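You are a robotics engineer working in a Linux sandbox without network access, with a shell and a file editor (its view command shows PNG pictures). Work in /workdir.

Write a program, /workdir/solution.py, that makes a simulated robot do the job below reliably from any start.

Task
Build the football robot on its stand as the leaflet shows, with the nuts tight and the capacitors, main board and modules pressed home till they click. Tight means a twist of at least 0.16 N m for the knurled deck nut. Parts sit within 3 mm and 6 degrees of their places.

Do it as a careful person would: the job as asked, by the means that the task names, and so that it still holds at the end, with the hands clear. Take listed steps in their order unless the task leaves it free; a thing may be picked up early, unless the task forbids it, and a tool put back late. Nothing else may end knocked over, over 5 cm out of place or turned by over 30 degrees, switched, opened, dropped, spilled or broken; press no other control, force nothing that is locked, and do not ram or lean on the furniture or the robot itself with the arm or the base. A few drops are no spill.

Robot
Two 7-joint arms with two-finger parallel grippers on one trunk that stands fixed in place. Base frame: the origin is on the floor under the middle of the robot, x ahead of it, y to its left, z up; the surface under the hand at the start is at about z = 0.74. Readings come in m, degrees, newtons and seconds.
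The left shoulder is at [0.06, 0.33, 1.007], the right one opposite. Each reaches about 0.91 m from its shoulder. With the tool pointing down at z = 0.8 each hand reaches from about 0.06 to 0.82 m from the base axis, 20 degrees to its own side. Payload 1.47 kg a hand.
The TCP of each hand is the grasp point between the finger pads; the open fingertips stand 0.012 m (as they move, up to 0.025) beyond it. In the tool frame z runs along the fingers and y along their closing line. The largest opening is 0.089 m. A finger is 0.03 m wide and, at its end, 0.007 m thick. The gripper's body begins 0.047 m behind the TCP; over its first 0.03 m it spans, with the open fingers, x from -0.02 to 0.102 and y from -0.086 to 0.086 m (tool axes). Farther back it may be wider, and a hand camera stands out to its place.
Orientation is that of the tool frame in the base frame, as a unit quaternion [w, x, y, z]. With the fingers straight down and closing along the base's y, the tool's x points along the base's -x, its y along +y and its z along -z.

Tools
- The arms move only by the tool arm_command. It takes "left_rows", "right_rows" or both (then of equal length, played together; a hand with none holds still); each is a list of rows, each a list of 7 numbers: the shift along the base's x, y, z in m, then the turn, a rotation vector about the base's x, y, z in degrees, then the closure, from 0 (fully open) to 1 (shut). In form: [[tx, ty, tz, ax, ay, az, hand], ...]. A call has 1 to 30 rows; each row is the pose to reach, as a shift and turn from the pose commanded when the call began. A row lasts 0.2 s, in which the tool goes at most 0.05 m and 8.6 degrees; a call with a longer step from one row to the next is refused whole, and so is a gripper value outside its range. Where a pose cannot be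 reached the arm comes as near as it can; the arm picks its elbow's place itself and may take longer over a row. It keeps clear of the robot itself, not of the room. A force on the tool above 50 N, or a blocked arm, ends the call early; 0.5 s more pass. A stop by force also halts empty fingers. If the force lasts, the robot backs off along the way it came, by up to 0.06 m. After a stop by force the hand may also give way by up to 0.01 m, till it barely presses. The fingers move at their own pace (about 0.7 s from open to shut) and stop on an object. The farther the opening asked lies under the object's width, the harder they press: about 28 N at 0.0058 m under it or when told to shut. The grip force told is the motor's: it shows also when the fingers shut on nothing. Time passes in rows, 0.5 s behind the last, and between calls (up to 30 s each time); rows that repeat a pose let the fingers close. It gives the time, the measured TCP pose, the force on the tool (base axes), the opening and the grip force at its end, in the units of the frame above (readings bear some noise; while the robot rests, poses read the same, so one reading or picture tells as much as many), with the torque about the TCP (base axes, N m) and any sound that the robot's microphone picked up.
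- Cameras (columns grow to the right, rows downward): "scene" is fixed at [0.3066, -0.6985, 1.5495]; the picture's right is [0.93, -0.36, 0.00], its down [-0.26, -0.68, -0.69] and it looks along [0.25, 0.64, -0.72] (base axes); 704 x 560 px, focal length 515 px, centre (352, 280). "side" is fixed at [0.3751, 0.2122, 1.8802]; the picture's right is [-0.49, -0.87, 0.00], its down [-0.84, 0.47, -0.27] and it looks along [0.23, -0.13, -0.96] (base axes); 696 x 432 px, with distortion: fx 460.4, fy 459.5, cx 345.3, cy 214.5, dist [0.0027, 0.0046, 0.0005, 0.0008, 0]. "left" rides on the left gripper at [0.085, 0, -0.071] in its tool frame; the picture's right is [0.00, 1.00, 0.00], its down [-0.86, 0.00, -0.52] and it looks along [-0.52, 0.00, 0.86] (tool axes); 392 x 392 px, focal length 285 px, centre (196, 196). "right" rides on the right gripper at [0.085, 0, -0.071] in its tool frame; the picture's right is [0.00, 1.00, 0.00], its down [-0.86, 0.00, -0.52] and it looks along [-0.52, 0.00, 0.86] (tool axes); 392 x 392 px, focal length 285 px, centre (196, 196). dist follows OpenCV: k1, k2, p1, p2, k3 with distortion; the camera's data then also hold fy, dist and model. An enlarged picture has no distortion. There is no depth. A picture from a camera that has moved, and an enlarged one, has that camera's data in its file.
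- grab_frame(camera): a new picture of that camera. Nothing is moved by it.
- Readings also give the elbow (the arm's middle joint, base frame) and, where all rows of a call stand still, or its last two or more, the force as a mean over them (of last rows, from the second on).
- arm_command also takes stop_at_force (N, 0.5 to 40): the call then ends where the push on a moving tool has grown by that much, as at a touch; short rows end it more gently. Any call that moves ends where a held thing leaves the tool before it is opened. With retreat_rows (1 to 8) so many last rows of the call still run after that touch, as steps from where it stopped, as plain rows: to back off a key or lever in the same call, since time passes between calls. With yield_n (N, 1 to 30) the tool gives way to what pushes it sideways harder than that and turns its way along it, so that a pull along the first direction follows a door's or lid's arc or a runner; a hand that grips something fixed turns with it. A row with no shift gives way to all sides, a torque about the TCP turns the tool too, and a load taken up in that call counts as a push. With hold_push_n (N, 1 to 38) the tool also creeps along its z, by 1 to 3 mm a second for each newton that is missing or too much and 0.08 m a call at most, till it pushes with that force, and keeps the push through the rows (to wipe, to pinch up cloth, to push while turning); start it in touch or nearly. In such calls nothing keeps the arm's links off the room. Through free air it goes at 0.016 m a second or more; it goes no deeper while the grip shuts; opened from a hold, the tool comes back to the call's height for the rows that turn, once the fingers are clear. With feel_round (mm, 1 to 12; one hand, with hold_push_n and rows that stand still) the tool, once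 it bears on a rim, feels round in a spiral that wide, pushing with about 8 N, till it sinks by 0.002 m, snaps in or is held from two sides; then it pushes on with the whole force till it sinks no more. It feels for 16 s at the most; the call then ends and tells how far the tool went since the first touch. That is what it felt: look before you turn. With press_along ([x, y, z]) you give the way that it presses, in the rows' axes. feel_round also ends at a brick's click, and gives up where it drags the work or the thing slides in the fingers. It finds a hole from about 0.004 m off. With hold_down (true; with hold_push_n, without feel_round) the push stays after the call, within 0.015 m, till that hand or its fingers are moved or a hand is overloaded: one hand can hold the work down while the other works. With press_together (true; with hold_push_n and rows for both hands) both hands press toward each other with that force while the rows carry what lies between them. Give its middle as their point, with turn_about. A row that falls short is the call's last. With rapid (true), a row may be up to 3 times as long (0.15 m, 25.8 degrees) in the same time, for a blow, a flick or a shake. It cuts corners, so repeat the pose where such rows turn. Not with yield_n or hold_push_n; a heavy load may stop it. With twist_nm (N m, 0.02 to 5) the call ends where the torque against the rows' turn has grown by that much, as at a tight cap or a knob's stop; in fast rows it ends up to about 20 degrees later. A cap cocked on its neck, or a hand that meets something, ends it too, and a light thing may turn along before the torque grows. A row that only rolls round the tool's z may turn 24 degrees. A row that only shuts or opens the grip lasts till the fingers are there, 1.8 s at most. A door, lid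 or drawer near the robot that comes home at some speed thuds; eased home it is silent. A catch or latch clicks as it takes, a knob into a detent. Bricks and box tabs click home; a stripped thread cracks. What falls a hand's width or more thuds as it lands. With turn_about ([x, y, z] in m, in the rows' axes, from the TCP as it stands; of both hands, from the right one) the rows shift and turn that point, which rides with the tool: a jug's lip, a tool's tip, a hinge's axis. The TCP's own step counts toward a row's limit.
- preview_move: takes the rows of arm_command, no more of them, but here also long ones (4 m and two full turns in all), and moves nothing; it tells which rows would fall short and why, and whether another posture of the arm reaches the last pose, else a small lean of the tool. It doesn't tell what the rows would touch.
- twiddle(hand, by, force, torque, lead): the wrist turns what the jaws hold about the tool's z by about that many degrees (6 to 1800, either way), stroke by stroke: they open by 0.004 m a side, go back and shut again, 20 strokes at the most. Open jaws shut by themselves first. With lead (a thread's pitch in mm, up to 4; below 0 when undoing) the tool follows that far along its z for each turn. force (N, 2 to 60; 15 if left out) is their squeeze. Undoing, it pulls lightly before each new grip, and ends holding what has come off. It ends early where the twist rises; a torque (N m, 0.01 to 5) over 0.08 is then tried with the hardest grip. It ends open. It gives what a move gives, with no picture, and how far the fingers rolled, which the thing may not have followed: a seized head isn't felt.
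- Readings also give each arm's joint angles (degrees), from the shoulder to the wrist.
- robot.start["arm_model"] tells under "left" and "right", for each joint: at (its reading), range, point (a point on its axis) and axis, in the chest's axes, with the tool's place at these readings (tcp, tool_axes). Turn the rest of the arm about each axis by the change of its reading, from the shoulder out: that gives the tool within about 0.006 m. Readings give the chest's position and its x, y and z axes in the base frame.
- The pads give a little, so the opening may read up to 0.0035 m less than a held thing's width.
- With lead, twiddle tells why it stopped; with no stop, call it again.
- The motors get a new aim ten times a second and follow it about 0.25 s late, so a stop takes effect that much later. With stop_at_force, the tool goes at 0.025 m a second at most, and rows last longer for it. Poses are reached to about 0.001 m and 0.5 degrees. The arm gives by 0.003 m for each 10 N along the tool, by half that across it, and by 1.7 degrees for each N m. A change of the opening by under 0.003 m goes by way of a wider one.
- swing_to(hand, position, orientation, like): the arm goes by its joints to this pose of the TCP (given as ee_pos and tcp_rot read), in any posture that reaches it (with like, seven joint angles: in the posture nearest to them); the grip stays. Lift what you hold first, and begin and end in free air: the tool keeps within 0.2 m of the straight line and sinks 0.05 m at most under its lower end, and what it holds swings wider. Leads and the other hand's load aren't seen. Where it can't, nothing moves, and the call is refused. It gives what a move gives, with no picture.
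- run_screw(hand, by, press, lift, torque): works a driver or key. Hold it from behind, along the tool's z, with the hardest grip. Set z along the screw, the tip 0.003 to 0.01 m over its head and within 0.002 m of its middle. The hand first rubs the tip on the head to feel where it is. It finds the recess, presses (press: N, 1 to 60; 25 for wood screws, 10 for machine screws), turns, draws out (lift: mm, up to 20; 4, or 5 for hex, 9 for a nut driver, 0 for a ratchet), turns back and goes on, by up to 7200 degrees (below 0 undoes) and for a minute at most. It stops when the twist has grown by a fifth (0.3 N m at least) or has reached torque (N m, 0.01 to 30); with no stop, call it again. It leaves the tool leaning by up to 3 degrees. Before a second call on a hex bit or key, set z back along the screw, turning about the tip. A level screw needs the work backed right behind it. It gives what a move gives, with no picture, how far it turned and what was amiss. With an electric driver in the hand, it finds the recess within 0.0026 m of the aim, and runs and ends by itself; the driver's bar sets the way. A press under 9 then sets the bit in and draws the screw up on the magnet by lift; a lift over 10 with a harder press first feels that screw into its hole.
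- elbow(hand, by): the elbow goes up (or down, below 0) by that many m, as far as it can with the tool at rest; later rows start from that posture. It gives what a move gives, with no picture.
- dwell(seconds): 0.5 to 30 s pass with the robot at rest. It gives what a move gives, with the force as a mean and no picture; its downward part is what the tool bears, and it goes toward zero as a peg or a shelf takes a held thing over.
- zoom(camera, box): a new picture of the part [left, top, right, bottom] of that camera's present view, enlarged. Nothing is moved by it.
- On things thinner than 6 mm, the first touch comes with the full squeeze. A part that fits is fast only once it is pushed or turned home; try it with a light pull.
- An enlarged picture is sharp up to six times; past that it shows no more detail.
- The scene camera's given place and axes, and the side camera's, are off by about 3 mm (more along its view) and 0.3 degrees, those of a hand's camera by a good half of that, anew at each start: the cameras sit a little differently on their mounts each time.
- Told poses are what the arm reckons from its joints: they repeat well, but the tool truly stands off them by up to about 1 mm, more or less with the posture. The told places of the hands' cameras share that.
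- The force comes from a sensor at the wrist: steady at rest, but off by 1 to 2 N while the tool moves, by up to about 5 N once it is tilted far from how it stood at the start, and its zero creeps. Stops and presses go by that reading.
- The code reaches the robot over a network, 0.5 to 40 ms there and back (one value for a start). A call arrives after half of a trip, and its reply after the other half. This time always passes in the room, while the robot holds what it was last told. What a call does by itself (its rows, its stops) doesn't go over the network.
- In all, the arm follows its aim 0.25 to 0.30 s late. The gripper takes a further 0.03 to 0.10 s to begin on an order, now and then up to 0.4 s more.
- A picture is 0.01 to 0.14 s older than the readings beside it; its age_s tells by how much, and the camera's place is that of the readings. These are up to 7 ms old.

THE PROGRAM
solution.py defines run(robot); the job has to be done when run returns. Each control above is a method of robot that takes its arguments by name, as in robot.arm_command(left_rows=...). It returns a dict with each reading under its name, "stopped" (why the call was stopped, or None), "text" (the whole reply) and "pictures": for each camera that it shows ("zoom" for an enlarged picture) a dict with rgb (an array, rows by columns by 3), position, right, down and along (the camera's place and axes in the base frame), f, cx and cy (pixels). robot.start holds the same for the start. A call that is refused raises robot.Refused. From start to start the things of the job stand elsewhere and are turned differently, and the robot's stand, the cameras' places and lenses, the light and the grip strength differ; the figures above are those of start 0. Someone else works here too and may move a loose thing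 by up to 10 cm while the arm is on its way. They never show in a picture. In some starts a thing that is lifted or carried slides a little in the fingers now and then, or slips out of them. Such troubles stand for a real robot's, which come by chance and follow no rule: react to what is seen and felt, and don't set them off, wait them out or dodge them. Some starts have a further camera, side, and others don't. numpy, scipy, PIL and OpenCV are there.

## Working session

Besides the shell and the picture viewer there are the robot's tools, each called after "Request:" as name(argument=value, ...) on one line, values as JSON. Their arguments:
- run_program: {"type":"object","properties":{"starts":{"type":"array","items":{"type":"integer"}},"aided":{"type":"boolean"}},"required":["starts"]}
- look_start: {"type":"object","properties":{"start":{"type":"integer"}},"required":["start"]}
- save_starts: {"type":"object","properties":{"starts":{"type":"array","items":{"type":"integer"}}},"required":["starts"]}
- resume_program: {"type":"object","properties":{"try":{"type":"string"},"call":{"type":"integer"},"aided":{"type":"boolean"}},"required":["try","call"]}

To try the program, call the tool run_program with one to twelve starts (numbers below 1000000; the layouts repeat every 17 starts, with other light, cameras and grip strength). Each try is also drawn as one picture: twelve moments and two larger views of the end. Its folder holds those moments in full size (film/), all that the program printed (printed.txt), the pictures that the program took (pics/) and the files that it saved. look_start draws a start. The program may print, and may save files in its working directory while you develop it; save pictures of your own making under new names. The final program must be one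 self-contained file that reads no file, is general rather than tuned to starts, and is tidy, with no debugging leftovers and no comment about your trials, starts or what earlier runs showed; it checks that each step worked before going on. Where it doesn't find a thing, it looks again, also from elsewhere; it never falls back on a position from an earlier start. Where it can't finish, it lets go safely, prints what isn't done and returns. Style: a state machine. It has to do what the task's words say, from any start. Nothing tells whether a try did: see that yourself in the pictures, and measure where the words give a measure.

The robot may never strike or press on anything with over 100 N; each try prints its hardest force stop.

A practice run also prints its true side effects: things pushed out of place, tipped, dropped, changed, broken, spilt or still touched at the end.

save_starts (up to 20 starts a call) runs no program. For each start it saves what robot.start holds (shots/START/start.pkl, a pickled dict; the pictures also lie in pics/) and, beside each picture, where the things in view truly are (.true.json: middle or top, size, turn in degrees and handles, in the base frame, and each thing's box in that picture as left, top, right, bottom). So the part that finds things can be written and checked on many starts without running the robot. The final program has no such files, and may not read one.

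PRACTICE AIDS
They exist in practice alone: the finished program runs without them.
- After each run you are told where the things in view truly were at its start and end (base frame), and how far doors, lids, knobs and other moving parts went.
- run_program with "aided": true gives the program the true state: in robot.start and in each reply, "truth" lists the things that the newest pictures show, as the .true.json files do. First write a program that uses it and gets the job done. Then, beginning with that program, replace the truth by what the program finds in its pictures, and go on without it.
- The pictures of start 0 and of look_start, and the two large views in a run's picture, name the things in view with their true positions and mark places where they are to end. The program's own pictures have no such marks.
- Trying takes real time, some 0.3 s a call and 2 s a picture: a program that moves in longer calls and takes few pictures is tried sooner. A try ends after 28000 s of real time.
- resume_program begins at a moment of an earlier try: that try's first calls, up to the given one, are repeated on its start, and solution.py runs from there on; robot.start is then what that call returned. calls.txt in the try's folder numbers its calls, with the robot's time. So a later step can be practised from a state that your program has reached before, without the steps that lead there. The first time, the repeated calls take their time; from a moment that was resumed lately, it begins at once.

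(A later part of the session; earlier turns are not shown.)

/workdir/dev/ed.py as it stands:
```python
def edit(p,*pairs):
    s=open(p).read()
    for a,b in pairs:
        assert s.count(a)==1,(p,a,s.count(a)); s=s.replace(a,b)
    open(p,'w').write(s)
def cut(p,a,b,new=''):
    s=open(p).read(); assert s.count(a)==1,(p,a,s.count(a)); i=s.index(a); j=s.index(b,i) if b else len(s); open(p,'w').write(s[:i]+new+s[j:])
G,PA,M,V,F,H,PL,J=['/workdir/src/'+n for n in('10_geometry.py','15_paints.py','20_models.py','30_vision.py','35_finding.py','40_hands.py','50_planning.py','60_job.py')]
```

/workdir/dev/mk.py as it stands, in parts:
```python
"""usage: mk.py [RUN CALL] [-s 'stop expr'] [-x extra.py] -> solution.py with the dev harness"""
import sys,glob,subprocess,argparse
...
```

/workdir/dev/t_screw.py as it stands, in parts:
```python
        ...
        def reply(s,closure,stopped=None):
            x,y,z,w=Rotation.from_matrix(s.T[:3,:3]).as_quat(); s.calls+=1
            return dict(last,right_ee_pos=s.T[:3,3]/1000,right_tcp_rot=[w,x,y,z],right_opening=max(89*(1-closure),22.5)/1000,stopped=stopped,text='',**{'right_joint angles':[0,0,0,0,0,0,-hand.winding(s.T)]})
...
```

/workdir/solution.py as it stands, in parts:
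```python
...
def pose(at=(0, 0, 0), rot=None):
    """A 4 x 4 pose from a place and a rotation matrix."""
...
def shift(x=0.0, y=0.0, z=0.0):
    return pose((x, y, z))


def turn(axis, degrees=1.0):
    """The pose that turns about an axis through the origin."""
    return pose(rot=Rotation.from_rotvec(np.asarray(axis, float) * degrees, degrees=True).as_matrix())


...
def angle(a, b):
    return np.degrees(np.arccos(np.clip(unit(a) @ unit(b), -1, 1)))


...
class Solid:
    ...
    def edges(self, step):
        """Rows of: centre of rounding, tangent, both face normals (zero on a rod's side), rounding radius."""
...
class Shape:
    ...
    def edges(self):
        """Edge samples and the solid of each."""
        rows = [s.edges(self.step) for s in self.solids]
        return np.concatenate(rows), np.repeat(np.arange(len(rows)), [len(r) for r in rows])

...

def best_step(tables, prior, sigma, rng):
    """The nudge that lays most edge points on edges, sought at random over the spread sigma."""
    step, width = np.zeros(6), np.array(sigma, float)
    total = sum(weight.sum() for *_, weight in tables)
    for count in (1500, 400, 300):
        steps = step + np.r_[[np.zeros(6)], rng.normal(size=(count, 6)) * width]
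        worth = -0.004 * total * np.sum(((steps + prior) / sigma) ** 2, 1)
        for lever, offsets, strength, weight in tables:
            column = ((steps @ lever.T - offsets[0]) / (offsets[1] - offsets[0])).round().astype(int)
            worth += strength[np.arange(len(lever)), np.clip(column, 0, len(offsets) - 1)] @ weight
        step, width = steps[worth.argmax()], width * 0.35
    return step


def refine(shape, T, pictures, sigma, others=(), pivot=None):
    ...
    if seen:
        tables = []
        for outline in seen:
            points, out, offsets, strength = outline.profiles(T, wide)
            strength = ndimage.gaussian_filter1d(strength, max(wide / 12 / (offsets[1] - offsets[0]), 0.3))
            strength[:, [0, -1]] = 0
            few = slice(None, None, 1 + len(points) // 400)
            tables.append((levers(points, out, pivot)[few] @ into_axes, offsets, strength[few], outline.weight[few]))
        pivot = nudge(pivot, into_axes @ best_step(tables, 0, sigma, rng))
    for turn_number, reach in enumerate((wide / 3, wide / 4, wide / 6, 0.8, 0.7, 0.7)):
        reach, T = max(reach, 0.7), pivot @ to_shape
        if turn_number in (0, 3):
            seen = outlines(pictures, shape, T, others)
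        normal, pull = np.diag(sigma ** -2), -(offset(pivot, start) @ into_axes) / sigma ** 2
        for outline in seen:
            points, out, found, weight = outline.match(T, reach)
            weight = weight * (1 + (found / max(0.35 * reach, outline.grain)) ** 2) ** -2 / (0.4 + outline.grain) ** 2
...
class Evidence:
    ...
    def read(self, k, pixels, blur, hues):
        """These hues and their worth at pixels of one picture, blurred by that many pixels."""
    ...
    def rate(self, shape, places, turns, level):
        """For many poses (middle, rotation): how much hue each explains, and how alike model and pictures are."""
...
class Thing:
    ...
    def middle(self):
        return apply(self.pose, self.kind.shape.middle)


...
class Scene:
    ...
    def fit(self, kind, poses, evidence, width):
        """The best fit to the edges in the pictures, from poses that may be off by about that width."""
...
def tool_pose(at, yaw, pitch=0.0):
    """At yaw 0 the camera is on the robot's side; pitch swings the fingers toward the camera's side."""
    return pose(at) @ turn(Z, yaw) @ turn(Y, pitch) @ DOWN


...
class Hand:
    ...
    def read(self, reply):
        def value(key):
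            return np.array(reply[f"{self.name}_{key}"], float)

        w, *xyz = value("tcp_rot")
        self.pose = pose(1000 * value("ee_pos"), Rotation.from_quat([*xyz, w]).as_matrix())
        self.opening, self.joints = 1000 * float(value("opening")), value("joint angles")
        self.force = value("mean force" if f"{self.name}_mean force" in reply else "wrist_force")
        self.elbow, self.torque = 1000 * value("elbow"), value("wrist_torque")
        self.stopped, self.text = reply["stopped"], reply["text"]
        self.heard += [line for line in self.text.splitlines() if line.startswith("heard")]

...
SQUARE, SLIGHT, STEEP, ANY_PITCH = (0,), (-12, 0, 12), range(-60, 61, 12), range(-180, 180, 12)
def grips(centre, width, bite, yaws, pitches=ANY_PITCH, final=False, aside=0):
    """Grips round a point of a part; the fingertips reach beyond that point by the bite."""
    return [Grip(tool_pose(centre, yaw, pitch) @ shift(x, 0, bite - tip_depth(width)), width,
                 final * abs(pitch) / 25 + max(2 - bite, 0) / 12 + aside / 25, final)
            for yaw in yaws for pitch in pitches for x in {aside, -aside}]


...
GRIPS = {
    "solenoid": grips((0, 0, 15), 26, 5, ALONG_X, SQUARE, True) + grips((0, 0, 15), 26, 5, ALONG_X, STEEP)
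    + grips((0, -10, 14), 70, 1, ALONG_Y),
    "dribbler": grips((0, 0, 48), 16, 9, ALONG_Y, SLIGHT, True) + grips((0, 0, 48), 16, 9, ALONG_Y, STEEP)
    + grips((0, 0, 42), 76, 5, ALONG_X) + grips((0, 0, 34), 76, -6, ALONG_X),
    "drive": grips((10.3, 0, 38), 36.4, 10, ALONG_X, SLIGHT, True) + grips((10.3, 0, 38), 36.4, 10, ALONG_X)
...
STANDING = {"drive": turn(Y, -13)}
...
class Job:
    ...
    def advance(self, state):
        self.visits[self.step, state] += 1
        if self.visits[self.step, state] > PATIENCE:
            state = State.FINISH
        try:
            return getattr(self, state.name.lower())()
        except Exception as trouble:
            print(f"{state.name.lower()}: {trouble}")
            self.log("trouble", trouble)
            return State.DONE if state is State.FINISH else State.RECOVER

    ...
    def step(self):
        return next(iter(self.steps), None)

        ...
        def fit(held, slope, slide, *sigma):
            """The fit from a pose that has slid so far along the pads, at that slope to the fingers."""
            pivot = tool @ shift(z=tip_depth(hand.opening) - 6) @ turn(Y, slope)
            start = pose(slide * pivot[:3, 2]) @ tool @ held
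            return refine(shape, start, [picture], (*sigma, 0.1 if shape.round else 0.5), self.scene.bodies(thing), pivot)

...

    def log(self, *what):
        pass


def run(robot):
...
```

```bash
cd /workdir; cat src/50_planning.py; cat dev/x_dev.py; cat dev/short.sh
```

```text
# ---------------------------------------------------------------- the leaflet's steps and the grips for them

@dataclasses.dataclass(frozen=True, eq=False)
class Step:
    name: str
    host: str               # the part that it is fitted to
    seat: np.ndarray        # in the host's frame
    entry: float            # how high over its seat the part begins to engage
    rise: float             # how high over its seat it is free of all the rest
    ways: int = 1           # in how many turned ways it fits
    finish: str = "rest"    # or "click", or "screw"

    def __str__(self):
        return {"rest": "fit the {}", "click": "press the {} home", "screw": "screw the {} tight"}[self.finish].format(self.name)


STEPS = [Step("solenoid", "chassis", shift(0, -17), 7, 85), Step("dribbler", "chassis", shift(0, -60), 8, 85, 2),
         *[Step("drive", "chassis", T, 8, 85) for T in WHEELS],
         *[Step("capacitor", "chassis", shift(x, 2), 8, 85, 24, "click") for x in (34, -34)],
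         *[Step("sleeve", "chassis", shift(*post), POST_HEIGHT, 85, 24) for post in POSTS],
         Step("deck", "chassis", shift(z=DECK_LEVEL), 15, 30),
         *[Step("nut", "deck", shift(*post, DECK_THICK), 12.5, 28, 24, "screw") for post in POSTS],
         Step("board", "deck", shift(0, -28, DECK_THICK), 10.5, 28, 1, "click"),
         Step("gyro", "board", shift(33, 0, 13.9), 5.6, 30, 2, "click"),
         Step("radio", "board", shift(-33, 0, 13.9), 5.6, 30, 2, "click"),
         Step("battery", "deck", shift(0, 68.5, -DECK_LEVEL), DECK_TOP, 85)]


@dataclasses.dataclass(frozen=True, eq=False)
class Grip:
    tool: np.ndarray        # the tool's pose in the part's frame
    width: float
    flaw: float = 0.0       # how much worse it is than a deep and square one
    final: bool = False     # whether the part can be fitted from it


ALONG_X, ALONG_Y, ALL_ROUND = (90, 270), (0, 180), range(0, 360, 15)
SQUARE, SLIGHT, STEEP, ANY_PITCH = (0,), (-12, 0, 12), range(-60, 61, 12), range(-180, 180, 12)


def grips(centre, width, bite, yaws, pitches=ANY_PITCH, final=False, aside=0):
    """Grips round a point of a part; the fingertips reach beyond that point by the bite."""
    return [Grip(tool_pose(centre, yaw, pitch) @ shift(x, 0, bite - tip_depth(width)), width,
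                 final * abs(pitch) / 25 + max(2 - bite, 0) / 12 + aside / 25, final)
            for yaw in yaws for pitch in pitches for x in {aside, -aside}]


def pinch(points, normals, x, depth):
    """Where pads that are set so meet a surface, given in the tool's axes: both sides, and the stretch that they share."""
    between = (np.abs(points[:, 0] - x) < 15) & (points[:, 2] < depth)
    on_pads = between & (np.abs(points[:, 0] - x) < 13) & (np.abs(points[:, 2] - depth + 16) < 15)
    sides = points[between, 1].min(initial=99), points[between, 1].max(initial=-99)
    spots = [points[on_pads & (np.abs(points[:, 1] - y) < 0.5) & (way * normals[:, 1] > 0.97)] for y, way in zip(sides, (-1, 1))]
    lo, hi = (np.max([spot.min(0, initial=999) for spot in spots], 0), np.min([spot.max(0, initial=-999) for spot in spots], 0))
    return sides, lo[[0, 2]], hi[[0, 2]]


def makeshift_grips(shape, part):
    """Grips between any two opposite faces or flanks of a part that lies as no usual grip suits it."""
    found, skin = [], shape.skin[0]
    for axis in [Z, *(turn(Z, a)[:3, 1] for a in range(0, 180, 18 if shape.round else 90))]:
        down = -part[2, :3] + axis * (part[2, :3] @ axis)
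        for pitch in STEEP if np.linalg.norm(down) > 0.91 else ():
            frame = pose(rot=np.array([np.cross(axis, unit(down)), axis, unit(down)]).T) @ turn(Y, pitch)
            points, normals, middle = (rows @ frame[:3, :3] for rows in (skin[:, :3], skin[:, 3:6], shape.middle))
            top = points[:, 2].min()
            for x, depth in itertools.product(spread(points[:, 0].min() - 10, points[:, 0].max() + 10, 8),
                                              top + np.array([4, 6, 8, 10, 13, 17, 23, 30])):
                (left, right), lo, hi = pinch(points, normals, x, depth)
                if (hi > lo - 1).all() and np.linalg.norm(hi - lo) > 4 and 8 < right - left < FULL_OPENING - 8:
                    flaw = np.linalg.norm((lo + hi) / 2 - middle[[0, 2]]) / 30 + 4 / np.linalg.norm(hi - lo) + 1 / (depth - lo[1])
                    tool = frame @ shift(x, (left + right) / 2, depth - tip_depth(right - left))
                    found += [Grip(tool @ turn(Z, spin), right - left, flaw) for spin in (0, 180)]
    return found


def module_grips(wide, deep):
    return [grip for width, yaws in ((wide, ALONG_X), (deep, ALONG_Y)) for grip in
            grips((0, 0, 10), width, 5, yaws, SQUARE, True) + grips((0, 0, 10), width, 2, yaws) + grips((0, 0, 10), width, -3, yaws)]


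GRIPS = {
    "solenoid": grips((0, 0, 15), 26, 5, ALONG_X, SQUARE, True) + grips((0, 0, 15), 26, 5, ALONG_X, STEEP)
    + grips((0, -10, 14), 70, 1, ALONG_Y),
    "dribbler": grips((0, 0, 48), 16, 9, ALONG_Y, SLIGHT, True) + grips((0, 0, 48), 16, 9, ALONG_Y, STEEP)
    + grips((0, 0, 42), 76, 5, ALONG_X) + grips((0, 0, 34), 76, -6, ALONG_X),
    "drive": grips((10.3, 0, 38), 36.4, 10, ALONG_X, SLIGHT, True) + grips((10.3, 0, 38), 36.4, 10, ALONG_X)
    + grips((10.3, 0, 32), 36.4, 2, ALONG_X) + grips((24.1, 0, 21.2), 56.6, 7, ALONG_Y),
    "capacitor": grips((0, 0, 45), 22, 4, ALL_ROUND, SQUARE, True) + grips((0, 0, 34), 22, 5, ALL_ROUND, STEEP)
    + grips((0, 0, 30), 22, 5, ALONG_Y) + grips((0, 0, 36), 22, 6, ALONG_Y, aside=8),
    "sleeve": grips((0, 0, 50), 12.9, 8, ALL_ROUND, SLIGHT, True) + grips((0, 0, 46), 12.9, 4, ALL_ROUND, STEEP)
    + grips((0, 0, 29), 12.9, 4, ALONG_Y) + grips((0, 0, 46), 12.9, 3, ALONG_Y, aside=11),
    "deck": grips((0, -27.85, 8), 13.9, 4.3, ALONG_Y, SQUARE, True) + grips((0, -27.85, 9.5), 13.9, 1.5, ALONG_Y, (-15, 15)),
    "nut": grips((0, 0, 9), 22.6, 5, ALL_ROUND, SQUARE, True) + grips((0, 0, 9), 22.6, 2, ALL_ROUND, range(-24, 25, 12))
    + [grip for aside in (0, 6, 11) for grip in grips((0, 0, 9.2), 22.6, 1.5, ALONG_Y, aside=aside)],
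    "board": grips((0, 0, 23), 22.1, 5, ALONG_X + ALONG_Y, SQUARE, True)
    + grips((0, 0, 25), 22.1, 2, ALONG_Y, range(-24, 25, 12)) + grips((0, 0, 13), 56, 1, ALONG_Y),
    "gyro": module_grips(22.8, 22.8),
    "radio": module_grips(19.8, 25.8),
    "battery": grips((0, 0, 84), 18.4, 10, ALONG_Y, SLIGHT, True) + grips((0, 0, 86), 34.8, 8, ALONG_X, range(-36, 37, 12), True)
    + grips((0, 0, 62), 18.4, 6, ALONG_Y) + grips((0, 0, 62), 34.8, 3, ALONG_X) + grips((0, 0, 62), 34.8, -5, ALONG_X),
}
STANDING = {"drive": turn(Y, -13)}
HOVER, LIFT = 70.0, 45.0
ROUNDABOUT = 9.0    # the cost of having to put a part down once more


def lowest(shape, T):
    return apply(T, shape.corners)[:, 2].min()


def hand_gap(tool, opening, others):
    """About how near the fingers and the palm come to other things or to the table."""
    return min(min(gap(shape, tool, others), lowest(shape, tool) - TABLE + 0.7) for shape in (fingers(round(opening)), PALM))


def handy(tool):
    """Whether the tool points down steeply enough, with both fingers about equally high."""
    return angle(tool[:3, 2], -Z) < 66 and abs(tool[2, 1]) < 0.42


def cheapest(ways):
    return sorted((way for way in ways if way[0] < np.inf), key=lambda way: way[0])


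@dataclasses.dataclass
class Plan:
    hand: Hand
    grip: Grip
    opening: float          # of the fingers on their way to the part
    goal: np.ndarray        # the part's pose when it is let go
    final: bool


class Planner:
    """Finds a grip that takes a part to its seat, or else to a place where it can be gripped anew."""

    def __init__(self, scene, hands, thing, step, shunned):
        """The more often no plan was found, the less heed is paid to loose things that were not seen for sure."""
        self.scene, self.hands, self.thing, self.step, self.shunned = scene, hands, thing, step, shunned
        self.shape, self.grips, self.standing, self.rooms = thing.kind.shape, GRIPS[step.name], STANDING.get(step.name, np.eye(4)), {}
        least = np.interp(sum(hand is None for hand, _ in shunned), (0, 1, 3), (0, LIKELY, SURE))
        self.others = [other.body for other in scene.things
                       if other is not thing and (other.merit >= least or other.seated or not other.kind.loose)]

    def room(self, tool, width, part, play):
        """The best opening for coming to a part or leaving it, and the room that the hand then has."""
        key = (tool.round(1) + 0).tobytes(), width, play
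        if key not in self.rooms:
            best = width, min(hand_gap(tool, width, self.others), gap(PALM, tool, [(self.shape, part)]))
            options = []
            for opening in (min(width + extra, FULL_OPENING) for extra in play if best[1] > 0.8):
                room = min(hand_gap(tool @ shift(z=-back), opening, self.others) for back in (0, 20, 45, 80))
                options.append((min(room, best[1] + 2, 0.5 * (opening - width) + 3 * (len(play) == 1)), opening))
                if room > 0.5 * (opening - width):
                    break
            self.rooms[key] = max(options)[::-1] if options else best
        return self.rooms[key]

    def effort(self, hand, part, grip, rise=LIFT):
        """How hard it is to reach a grip, and to lift the part from there; inf if that cannot be done."""
        tool = part @ grip.tool
        strain = max(hand.strain(tool), *(0.93 * hand.stretch(T) for T in (shift(z=rise) @ tool, tool @ shift(z=-HOVER))))
        failures = sum(max(1 - apart(tool, T)[1] / 50, 0) for other, T in self.shunned
                       if other is hand and apart(tool, T)[0] < 30)
        across = max(-hand.side * tool[1, 3] - 120, 0) / 200
        return strain ** 3 + (angle(tool[:3, 2], -Z) / 50) ** 2 + across + 0.6 * failures if strain < 1 else np.inf

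    def cramp(self, part, grip, play=(16, 10, 6)):
        room = self.room(part @ grip.tool, grip.width, part, play)[1]
        return 1.5 * max(1 - room / 5, 0) ** 2 if room > 0.8 else np.inf

    def picks(self, part, grips, count=10):
        """Cost, hand and grip of the best ways to take up a part; grips tells a further cost for each."""
        ways, found = [], []
        for grip, cost in grips.items():
            tool = part @ grip.tool
            if handy(tool) and lowest(fingers(round(grip.width)), tool) > TABLE:
                cost += grip.flaw + abs(tool[2, 1])
                ways += [(cost + self.effort(hand, part, grip), hand, grip) for hand in self.hands]
        for cost, hand, grip in cheapest(ways):
            if len(found) < count or cost < found[count - 1][0]:
                found = cheapest(found + [(cost + self.cramp(part, grip), hand, grip)])
        return found[:count]

    def fittings(self):
        """For each hand and final grip, the cost of the best way to hold the part at its seat, and that seat."""
        seat, table, efforts = self.scene.all(self.step.host)[0].pose @ self.step.seat, {}, {}
        for hand, grip in itertools.product(self.hands, (grip for grip in self.grips if grip.final)):
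            ways = []
            for part in (seat @ turn(Z, 360 * k / self.step.ways) for k in range(self.step.ways)):
                key = hand, ((part @ grip.tool).round(1) + 0).tobytes()
                if key not in efforts:
                    cost = self.effort(hand, part, grip, self.step.rise)
                    efforts[key] = cost + self.cramp(part, grip, (5,)) if cost < np.inf else cost
                ways.append((efforts[key], part))
            for way in cheapest(ways)[:1]:
                table[hand, grip] = way
        return table

    def to_seat(self, part):
        """Cost, hand and grip of the ways that take a part straight to its seat."""
        return cheapest((cost + self.fittings[hand, grip][0], hand, grip)
                        for cost, hand, grip in self.picks(part, {grip: 0 for _, grip in self.fittings}, 40)
                        if (hand, grip) in self.fittings)

    def seating_cost(self, part):
        return min((cost for cost, _, _ in self.to_seat(part)), default=ROUNDABOUT)

    def standing_cost(self, part):
        """The cost of taking a part up so that it can be stood on the table."""
        return min((cost for cost, _, _ in self.picks(part, self.standing_grips, 1)), default=np.inf)

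    def standing_grips(self):
        return {grip: 0 for grip in self.grips if self.lowered(self.standing, grip)[1] < 5}

    def free_places(self):
        """Some places on either side of the stand with room round them, near the part if possible."""
        stand, here = self.scene.all("chassis")[0].pose[:3, 3], self.thing.middle
        grid = np.array([[x, y, TABLE + 8] for x in np.arange(self.scene.table[0] + 40 + self.shape.radius, 720, 25)
                         for y in np.arange(-500, 501, 25)])
        room = np.min([cKDTree(apply(T, shape.cloud)[:, :2]).query(grid[:, :2])[0]
                       for shape, T in self.scene.bodies(self.thing)], 0) - self.shape.radius
        cost = (np.maximum(70 - room, 0) / 35) ** 2 + np.abs(grid[:, 0] - 500) / 300 \
            + np.abs(grid[:, 1] - stand[1]) / 700 + np.linalg.norm(grid - here, axis=1) / 500
        places = []
        for k in np.argsort(cost):
            same_side = [place for _, place in places if (place[1] > stand[1]) == (grid[k, 1] > stand[1])]
            if room[k] > 12 and len(same_side) < 4 and all(np.linalg.norm(grid[k] - place) > 110 for place in same_side):
                places.append((cost[k], grid[k]))
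        return places

    def lowered(self, attitude, grip):
        """The part in this attitude as near the table as it and the hand can come, and how far it then has to fall."""
        part = shift(z=TABLE - lowest(self.shape, attitude)) @ attitude
        tool = part @ grip.tool
        if not handy(tool) or abs(tool[2, 1]) > 0.3:
            return part, np.inf
        fall = max(TABLE + 1 - min(lowest(shape, tool) for shape in (fingers(round(grip.width)), PALM)), 0)
        return shift(z=fall) @ part, fall

    @staticmethod
    def righted(grip):
        """The most nearly upright attitude that a part can be given in this grip."""
        return max((tool_pose((0, 0, 0), 0, pitch) @ inv(grip.tool) for pitch in STEEP), key=lambda T: T[2, 2])

    def by_way_of(self, picks, attitude, onward):
        """Ways to put the part down from one of the picks, in the attitude for its grip; onward tells the cost from there."""
        ways, checked, after = [], [], {}
        for pick, hand, grip in picks:
            low, fall = self.lowered(attitude(grip), grip)
            for (cost, place), yaw in itertools.product(self.free_places, range(0, 360, 20)):
                goal = shift(*place[:2]) @ turn(Z, yaw) @ shift(*-apply(low, self.shape.middle)[:2]) @ low
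                ways.append((cost + pick + self.effort(hand, goal, grip), hand, grip, goal, shift(z=-fall) @ goal))
        for cost, hand, grip, goal, rest in cheapest(ways):
            if (len(checked) >= 6 and cost > checked[0][0]) or sum(cost < ROUNDABOUT for cost in after.values()) > 25:
                break
            cost, key = cost + self.cramp(goal, grip, (10,)), rest.round(1).tobytes()
            if cost < np.inf:
                if key not in after:
                    after[key] = onward(rest) if onward else 0
                checked = cheapest(checked + [(cost + 0.5 * after[key], hand, grip, goal)])
        return checked

    def plan(self):
        """The best plan for the part as it lies: to its seat, stood up, moved as it is, or at least turned more upright."""
        part = self.thing.pose

        def plan(hand, grip, goal, final):
            return Plan(hand, grip, self.room(part @ grip.tool, grip.width, part, (16, 10, 6))[0], goal, final)

        for _, hand, grip in self.to_seat(part):
            return plan(hand, grip, self.fittings[hand, grip][1], True)
        for makeshift in (False, True) if self.fittings else ():
            choice = makeshift_grips(self.shape, part) if makeshift else self.grips
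            choice = [grip for _, _, grip in self.picks(part, dict.fromkeys(choice, 0), 150)] if makeshift else choice
            for attitude, onward, most in ((lambda grip: self.standing, self.seating_cost, 5),
                                           (lambda grip: pose(rot=part[:3, :3]), self.standing_cost, 2), (self.righted, None, 30)):
                falls = {grip: self.lowered(attitude(grip), grip)[1] for grip in choice if handy(part @ grip.tool)}
                grips = {grip: fall / (most + 2) + angle(attitude(grip)[:3, 2], Z) / 15 for grip, fall in falls.items() if fall < most}
                for _, hand, grip, goal in self.by_way_of(self.picks(part, grips), attitude, onward):
                    return plan(hand, grip, goal, False)
        return None

    def put_down(self, hand, grip):
        """A plan for freeing the hand of the part that it holds in this grip, if there is any."""
        for attitude, onward in ((lambda grip: self.standing, self.seating_cost), (self.righted, None)):
            if self.lowered(attitude(grip), grip)[1] < 30:
                for _, _, _, goal in self.by_way_of([(0, hand, grip)], attitude, onward):
                    return Plan(hand, grip, grip.width, goal, False)
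        return None
def run(robot):
    import pickle, time, os, json, re, traceback
    np.set_printoptions(precision=2,suppress=True,linewidth=200)
    RESUME=globals().get('RESUME'); spent={}; cams={}; out_file=open('log.txt','w')
    def say(*a): print(*a,file=out_file,flush=True)
    class Spy:
        Refused=robot.Refused; n=0; start=dict(robot.start); last=robot.start
        def __getattr__(s,name):
            def f(**k):
                s.n+=1
                t=time.time(); r=getattr(robot,name)(**k); spent[name]=spent.get(name,0)+time.time()-t
                if name=='swing_to': say('      ! swing',s.n,k['hand'],r[k['hand']+'_joint angles'])
                if 'left_ee_pos' in r: s.last=r
                s.truth=r.get('truth') or s.truth
                for l in r['text'].split('\n'):
                    if l.startswith('heard') or (l.startswith('stopped') and 'as much as was asked' not in l): say('      !',s.n,l[:230])
                return r
            return f
    spy=Spy(); spy.truth=[]
    if RESUME:
        d=pickle.loads(RESUME); spy.start=d['start']; spy.n=d['n']
    job=Job(spy); state=State.CALIBRATE
    def dump(state):
        sc=job.scene; w=job.way
        d=dict(n=spy.n,state=state.name,start={k:v for k,v in spy.start.items() if k not in('pictures','truth')},last={k:v for k,v in spy.last.items() if k not in('pictures','truth')},
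            things=[(t.kind.name,t.pose,t.borne,t.merit,t.seated and STEPS.index(t.seated)+1) for t in sc.things],thing=sc.things.index(job.thing) if job.thing in sc.things else None,
            cameras=[h.camera for h in job.hands],shunned=[(h and job.hands.index(h),T) for h,T in job.shunned],visits={(s and STEPS.index(s)+1,t.name):c for (s,t),c in job.visits.items()},closure=[h.closure for h in job.hands],heard=[h.heard for h in job.hands],hand=job.hands.index(job.hand),held=job.held,
            way=w and (job.hands.index(w.hand),(w.grip.tool,w.grip.width,w.grip.flaw,w.grip.final),w.opening,w.goal,w.final),step=job.step and STEPS.index(job.step),
            extra={k:v for k,v in vars(job).items() if isinstance(v,(int,float,bool,np.ndarray,np.bool_)) and k!='held'})
        pickle.dump(d,open(f'state_{spy.n:04d}_{state.name}.pkl','wb'))
    if RESUME:
        sc=job.scene; sc.things=[Thing(KINDS[n],T,b,m,STEPS[k-1] if k else None) for n,T,b,m,k in d['things']]; job.thing=None if d['thing'] is None else sc.things[d['thing']]
        for h,m,c,he in zip(job.hands,d.get('cameras') or [HAND_CAMERA@m for m in d['mounts']],d['closure'],d['heard']): h.camera=m; h.closure=c; h.read(d["last"]); h.aim=h.pose; h.heard=he
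        job.hand=job.hands[d['hand']]; job.held=d['held']; spy.last=d['last']; vars(job).update(d['extra'])
        if d['way']: a,g,o,goal,fin=d['way']; job.way=Plan(job.hands[a],Grip(*g),o,goal,fin)
        job.shunned=[(None if h is None else job.hands[h],T) for h,T in d.get('shunned',[])]; job.visits.update({(STEPS[s-1] if s else None,State[t]):c for (s,t),c in d.get('visits',{}).items()})
        state=State[d['state']]
    TN={'drive':'drive unit','solenoid':'kicker solenoid','dribbler':'dribbler head','sleeve':'spacer sleeve','deck':'deck plate','battery':'battery pack','capacitor':'kicker capacitor','nut':'knurled deck nut','board':'main board'}
    def vs_truth(kind,T):
        c=apply(T,kind.shape.middle); tt=[t for t in spy.truth if t['name']==TN.get(kind.name)]
        if not tt: return ''
        t=min(tt,key=lambda t:np.linalg.norm(np.array(t['centre'])*1000-c))
        return f"[truth-est {(np.array(t['centre'])*1000-c).round(1)} tilt {t['tilt']}/{angle(T[:3,2],Z):.0f} yaw {t['yaw']}/{heading(T[:3,0]):.0f}]"
    def save(tag,p,shape,T):
        im=np.ascontiguousarray(p.rgb[...,::-1]); o=Outline(p,shape,T,[t.body for t in job.scene.things if t.kind.shape is not shape and not (shape is CHASSIS and t.kind.name=='chassis')])
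        if len(o.index):
            for q,s in zip(p.project(o.locate(T)[0])[0],o.signed): cv2.circle(im,tuple(int(round(x*8)) for x in q),7,(0,255,0) if s else (255,0,255),-1,cv2.LINE_AA,3)
        cv2.imwrite(f'v_{spy.n:04d}_{tag}.jpg',im,[cv2.IMWRITE_JPEG_QUALITY,85])
    def log(tag,*what):
        out=[]
        for w in what:
            if isinstance(w,tuple) and isinstance(w[0],Picture): save(tag,*w)
            elif isinstance(w,Picture): save(tag,w,*job.thing.body)
            elif isinstance(w,Thing): out.append(vs_truth(w.kind,w.pose))
            elif isinstance(w,Exception): out.append(str(w)[:200] if isinstance(w,(Trouble,robot.Refused)) else 'BUG '+traceback.format_exc())
            elif isinstance(w,(float,np.floating)): out.append(f'{w:.2f}')
            elif isinstance(w,str): out.append(' '.join(l for l in w.split('\n') if not re.match(r'(left|right)[_ ](ee|tcp|wrist|mean|open|finger|joint|elbow)|chest|time:|stopped|heard',l)))
            else: out.append(str(w))
        say('    ',spy.n,tag,*out)
    job.log=log
    def spy_pic(h):
        take=h.picture
        def picture(box=None):
            p=take(box); cv2.imwrite(f'p_{spy.n:04d}.jpg',p.rgb[...,::-1],[cv2.IMWRITE_JPEG_QUALITY,96,cv2.IMWRITE_JPEG_SAMPLING_FACTOR,cv2.IMWRITE_JPEG_SAMPLING_FACTOR_444])
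            cams[spy.n]=dict(hand=h.name,tool=h.tool_in(p),camera=p.pose,f=p.f,centre=p.centre,opening=h.opening,truth=spy.truth); return p
        h.picture=picture
    for h in job.hands: spy_pic(h)
    t0=time.time()
    if 'before' in globals(): state=before(job,state,spy) or state
    while state is not State.DONE:
        dump(state)
        if 'stop' in globals() and stop(job,state): break
        say(spy.n,state.name,job.step.name if job.step else '',f't{time.time()-t0:.0f} r{spy.last["time"]:.0f} tangle {job.hands[0].tangle:.0f} {job.hands[1].tangle:.0f}')
        was=state; state=job.advance(state)
        if was is State.SURVEY: say('   ',' '.join(f'{t.kind.name} {t.merit:.2f}' for t in job.scene.things),'MISSING',[k.name for k in KINDS.values() if job.scene.missing(k)])
        if was is State.CALIBRATE: say('   ',[offset(h.camera,HAND_CAMERA)[:3] for h in job.hands])
        if was is State.INSPECT and job.thing: say(f'    {job.thing.middle.round(0)} merit {job.thing.merit:.2f} borne {job.thing.borne:.2f}',vs_truth(job.thing.kind,job.thing.pose))
        if was is State.PLAN and state is State.PICK:
            w=job.way; say('   ',w.hand.name,f'w{w.grip.width} lean {angle((job.thing.pose@w.grip.tool)[:3,2],-Z):.0f}>{angle((w.goal@w.grip.tool)[:3,2],-Z):.0f} tilt {angle(job.thing.pose[:3,2],Z):.0f}>{angle(w.goal[:3,2],Z):.0f} open {w.opening:.0f} final {w.final} goal {w.goal[:3,3].round(0)}')
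        if was is State.REVIEW: say('    chassis',job.chassis.pose[:3,3],heading(job.chassis.pose[:3,0]))
    pickle.dump(cams,open('cams.pkl','wb'))
    print('calls',spy.n,'real',round(time.time()-t0),{k:round(v) for k,v in spent.items()},'cpu',round(time.process_time()),'left',len(job.steps))
grep -v -E " (held|over|hover|grip) [0-9-]" /workdir/runs/$1/log.txt | cut -c1-${2:-200} | awk '!/CHOOSE|PLAN |PICK|INSERT|VERIFY|PRESS/'
```

```bash
cd /workdir; cp -r src /tmp/src_v7; python - <<'P'
exec(open('/workdir/dev/ed.py').read())
edit(V,("def best_step(tables, prior, sigma, rng):","def best_step(tables, sigma, rng):"),
 ("np.sum(((steps + prior) / sigma) ** 2, 1)","np.sum((steps / sigma) ** 2, 1)"),
 ("best_step(tables, 0, sigma, rng)","best_step(tables, sigma, rng)"))
s=open(G).read()
doc='''"""Builds the football robot on its stand, in the order of the leaflet.

The hands' cameras find the parts by fitting solid models to colours and edges. A state machine (Job) takes each part
through inspecting, planning a grip, picking, regripping if need be, aligning, inserting, pressing or screwing, and
verifying; after any setback it frees the hand and looks again.

Lengths are in mm, angles in degrees, and poses are 4 x 4 matrices in the base frame unless said otherwise.
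"""

'''
open(G,'w').write(doc+s)
P
cat > dev/final.py <<'P'
"""solution.py = src/*.py without the log hooks"""
import glob,re
s='\n\n\n'.join(open(f).read().strip('\n') for f in sorted(glob.glob('/workdir/src/*.py')))+'\n'
s=s.replace('''
    def log(self, *what):
        pass
''','')
s=re.sub(r'(?m)^ *self\.log\(.*\n','',s)
assert 'self.log' not in s
compile(s,'solution.py','exec')
open('/workdir/solution.py','w').write(s)
print(s.count('\n'),'lines',len(s),'bytes')
P
python dev/final.py; python -m pyflakes solution.py 2>&1 | head; tail -22 solution.py; grep -n "print(" solution.py; awk 'length>130' solution.py | wc -l; awk '{ if (length>m) m=length } END {print m}' solution.py; grep -rn "best_step" dev/*.py | head
```

```text
2098 lines 108112 bytes
python3.13: No module named pyflakes
            self.scene.things.remove(self.thing)
        if lowest(fingers(round(hand.opening)), hand.pose) < self.scene.level():
            with contextlib.suppress(OutOfReach):
                hand.go(hand.pose @ shift(z=-45), pace=0.4)
        if self.tries(State.RECOVER) % 3 == 0:
            self.park(0)
        self.way = None
        return State.SURVEY if not self.scene.all("chassis") else State.INSPECT if way else State.CHOOSE

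    def finish(self):
        """Let go of what is still held, take the hands away, and tell what is not done."""
        for step in self.steps:
            print(f"not done: {step}")
        if self.holds():
            self.hand.feel_to(shift(z=-200) @ self.hand.pose, force=4)
            self.let_go(10)
        self.park()
        return State.DONE


def run(robot):
    Job(robot).run()
1631:            print(f"{state.name.lower()}: {trouble}")
2030:                    print(f"verify: the {step.name} is not in its seat")
2038:            print(f"perhaps not done: {step}")
2053:            print(f"review: the {thing.kind.name} has left its seat")
2089:            print(f"not done: {step}")
9
138
```

```bash
cd /workdir; python - <<'P'
import ast,collections
t=ast.parse(open('solution.py').read())
# names stored but never loaded, per function
for f in ast.walk(t):
    if isinstance(f,ast.FunctionDef):
        st={n.id for n in ast.walk(f) if isinstance(n,ast.Name) and isinstance(n.ctx,ast.Store)}|{a.arg for a in f.args.args}
        ld={n.id for n in ast.walk(f) if isinstance(n,ast.Name) and isinstance(n.ctx,ast.Load)}
        u=st-ld-{'_','self'}
        if u: print(f.name,u)
ld={n.id for n in ast.walk(t) if isinstance(n,ast.Name) and isinstance(n.ctx,ast.Load)}|{n.attr for n in ast.walk(t) if isinstance(n,ast.Attribute) and isinstance(n.ctx,ast.Load)}
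top=[n.id for s in t.body if isinstance(s,ast.Assign) for x in s.targets for n in ast.walk(x) if isinstance(n,ast.Name)]
print('unused top',[n for n in top if n not in ld])
print('unused defs',[f.name for f in ast.walk(t) if isinstance(f,(ast.FunctionDef,ast.ClassDef)) and f.name not in ld])
print('unused attrs',{n.attr for n in ast.walk(t) if isinstance(n,ast.Attribute) and isinstance(n.ctx,ast.Store)}-ld)
P
```

```text
unused top []
unused defs ['__init__', '__init__', '__init__', '__init__', '__init__', '__init__', '__init__', '__str__', '__init__', '__init__', 'survey', 'choose', 'inspect', 'stage', 'align', 'insert', 'press', 'screw', 'verify', 'review', 'recover']
unused attrs {'torque'}
```

```bash
cd /workdir; grep -n "\.force\b\|\.torque\b" solution.py; python - <<'P'
exec(open('/workdir/dev/ed.py').read())
edit(H,('''        self.force = value("mean force" if f"{self.name}_mean force" in reply else "wrist_force")
        self.elbow, self.torque = 1000 * value("elbow"), value("wrist_torque")
        self.stopped, self.text = reply["stopped"], reply["text"]
''','''        self.force, self.torque = value("mean force" if f"{self.name}_mean force" in reply else "wrist_force"), value("wrist_torque")  # LOG
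        self.elbow, self.stopped, self.text = 1000 * value("elbow"), reply["stopped"], reply["text"]
'''))
edit('/workdir/dev/final.py',("assert 'self.log' not in s","s=re.sub(r'(?m)^.*# LOG\\n','',s)\nassert 'self.log' not in s and '.force' not in s and '.torque' not in s"))
P
python dev/final.py; awk 'length>130 {print NR": "$0}' solution.py; python -c "
import time; t=time.time(); import solution; print(time.time()-t)"
```

```text
1102:        self.force = value("mean force" if f"{self.name}_mean force" in reply else "wrist_force")
1103:        self.elbow, self.torque = 1000 * value("elbow"), value("wrist_torque")
2096 lines 107970 bytes
735:                 small = cv2.resize(maps[k][..., hue] / np.float32(255), None, fx=1 / shrink, fy=1 / shrink, interpolation=cv2.INTER_AREA)
805:             floor = ground - (turns[:, 2] @ (shape.corners - shape.middle).T).min(1) if kind.loose else shape.middle[2] + kind.level
807:             gain, likeness = np.hstack([self.rate(shape, places[k:k + 800], turns[k:k + 800], level) for k in range(0, len(places), 800)])
1371:             grips((0, 0, 10), width, 5, yaws, SQUARE, True) + grips((0, 0, 10), width, 2, yaws) + grips((0, 0, 10), width, -3, yaws)]
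1433:         self.shape, self.grips, self.standing, self.rooms = thing.kind.shape, GRIPS[step.name], STANDING.get(step.name, np.eye(4)), {}
1573:                                            (lambda grip: pose(rot=part[:3, :3]), self.standing_cost, 2), (self.righted, None, 30)):
1575:                 grips = {grip: fall / (most + 2) + angle(attitude(grip)[:3, 2], Z) / 15 for grip, fall in falls.items() if fall < most}
1752:                 camera = shift(x, (y - 20 * (sweep % 3)) * hand.side, 1185) @ turn(Y, -lean) @ tool_pose((0, 0, 0), 90 * hand.side, 17)
1873:         slid, borne_slid = max((fit(self.held, slope, slide, 1 + abs(slide) / 12, 0.4, 2.5, 0.5, 5) for slide in (-4, 0, 5, 10, 15)
1.0358459949493408
```

```bash
cd /workdir; python - <<'P'
exec(open('/workdir/dev/ed.py').read())
edit(V,('''                small = cv2.resize(maps[k][..., hue] / np.float32(255), None, fx=1 / shrink, fy=1 / shrink, interpolation=cv2.INTER_AREA)
''','''                small = cv2.resize(maps[k][..., hue] / np.float32(255), None, fx=1 / shrink, fy=1 / shrink,
                                   interpolation=cv2.INTER_AREA)
'''),
('''            floor = ground - (turns[:, 2] @ (shape.corners - shape.middle).T).min(1) if kind.loose else shape.middle[2] + kind.level
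''','''            foot = (turns[:, 2] @ (shape.corners - shape.middle).T).min(1)
            floor = ground - foot if kind.loose else shape.middle[2] + kind.level
'''),
('''            gain, likeness = np.hstack([self.rate(shape, places[k:k + 800], turns[k:k + 800], level) for k in range(0, len(places), 800)])
''','''            gain, likeness = np.hstack([self.rate(shape, places[k:k + 800], turns[k:k + 800], level)
                                        for k in range(0, len(places), 800)])
'''))
edit(PL,('''            grips((0, 0, 10), width, 5, yaws, SQUARE, True) + grips((0, 0, 10), width, 2, yaws) + grips((0, 0, 10), width, -3, yaws)]
''','''            grips((0, 0, 10), width, 5, yaws, SQUARE, True)
            + grips((0, 0, 10), width, 2, yaws) + grips((0, 0, 10), width, -3, yaws)]
'''),
('''        self.shape, self.grips, self.standing, self.rooms = thing.kind.shape, GRIPS[step.name], STANDING.get(step.name, np.eye(4)), {}
''','''        self.shape, self.grips, self.rooms = thing.kind.shape, GRIPS[step.name], {}
        self.standing = STANDING.get(step.name, np.eye(4))
'''),
('''                                           (lambda grip: pose(rot=part[:3, :3]), self.standing_cost, 2), (self.righted, None, 30)):
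''','''                                           (lambda grip: pose(rot=part[:3, :3]), self.standing_cost, 2),
                                           (self.righted, None, 30)):
'''),
('''                grips = {grip: fall / (most + 2) + angle(attitude(grip)[:3, 2], Z) / 15 for grip, fall in falls.items() if fall < most}
''','''                grips = {grip: fall / (most + 2) + angle(attitude(grip)[:3, 2], Z) / 15
                         for grip, fall in falls.items() if fall < most}
'''))
edit(J,('''                camera = shift(x, (y - 20 * (sweep % 3)) * hand.side, 1185) @ turn(Y, -lean) @ tool_pose((0, 0, 0), 90 * hand.side, 17)
''','''                eye = shift(x, (y - 20 * (sweep % 3)) * hand.side, 1185)
                camera = eye @ turn(Y, -lean) @ tool_pose((0, 0, 0), 90 * hand.side, 17)
'''),
('''        slid, borne_slid = max((fit(self.held, slope, slide, 1 + abs(slide) / 12, 0.4, 2.5, 0.5, 5) for slide in (-4, 0, 5, 10, 15)
                                for slope in np.linspace(then, now, 1 + round(abs(now - then) / 30))), key=lambda fit: fit[1])
''','''        slopes = np.linspace(then, now, 1 + round(abs(now - then) / 30))
        slid, borne_slid = max((fit(self.held, slope, slide, 1 + abs(slide) / 12, 0.4, 2.5, 0.5, 5)
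                                for slide in (-4, 0, 5, 10, 15) for slope in slopes), key=lambda fit: fit[1])
'''))
P
python dev/final.py; awk 'length>130 {print NR": "$0}' solution.py; cp solution.py /tmp/final_a.py; cat dev/t_fit.py | head -30; cat dev/t_plan4.py | head -20
```

```text
2105 lines 108207 bytes
exec(open('/workdir/dev/data.py').read())
class R: start=pickle.load(open('/workdir/shots/0/start.pkl','rb'))
hands=[Hand(R,'left'),Hand(R,'right')]
print(hands[0].shoulder,hands[1].shoulder)
for x,y in eval(sys.argv[1]):
    sc=Scene(); sc.things=[Thing(KINDS['chassis'],shift(x,y,768)@turn(Z,-90))]; line=f'{x},{y}:'
    for step in STEPS:
        th=Thing(KINDS[step.name],shift(450,300,740)); sc.things.append(th)
        P=Planner(sc,hands,th,step,()); F=P.fittings
        if F:
            (h,g),(c,seat)=min(F.items(),key=lambda kv:kv[1][0]+kv[0][1].flaw); T=seat@g.tool
            line+=f" {step.name[:3]} {''.join(sorted({k[0].name[0] for k in F}))} {h.strain(T):.2f}/{max(h.stretch(shift(z=step.rise)@T),h.stretch(T@shift(z=-HOVER))):.2f};"
        else: line+=f' {step.name} NONE;'
        th.pose=sc.all(step.host)[0].pose@step.seat; th.seated=step
    print(line,flush=True)
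__name__='x'; exec(open('/workdir/dev/t_plan.py').read())
for k,things,i in pickle.load(open(sys.argv[1],'rb')):
    sc=Scene(); sc.things=[Thing(KINDS[n],T,seated=STEPS[s-1] if s else None) for n,T,s in things]; th=sc.things[i]
    print(th.kind.name,th.middle.round(0),(th.middle-sc.all('chassis')[0].pose[:3,3]).round(0),chain(sc,th,STEPS[k])[:420],flush=True)
```

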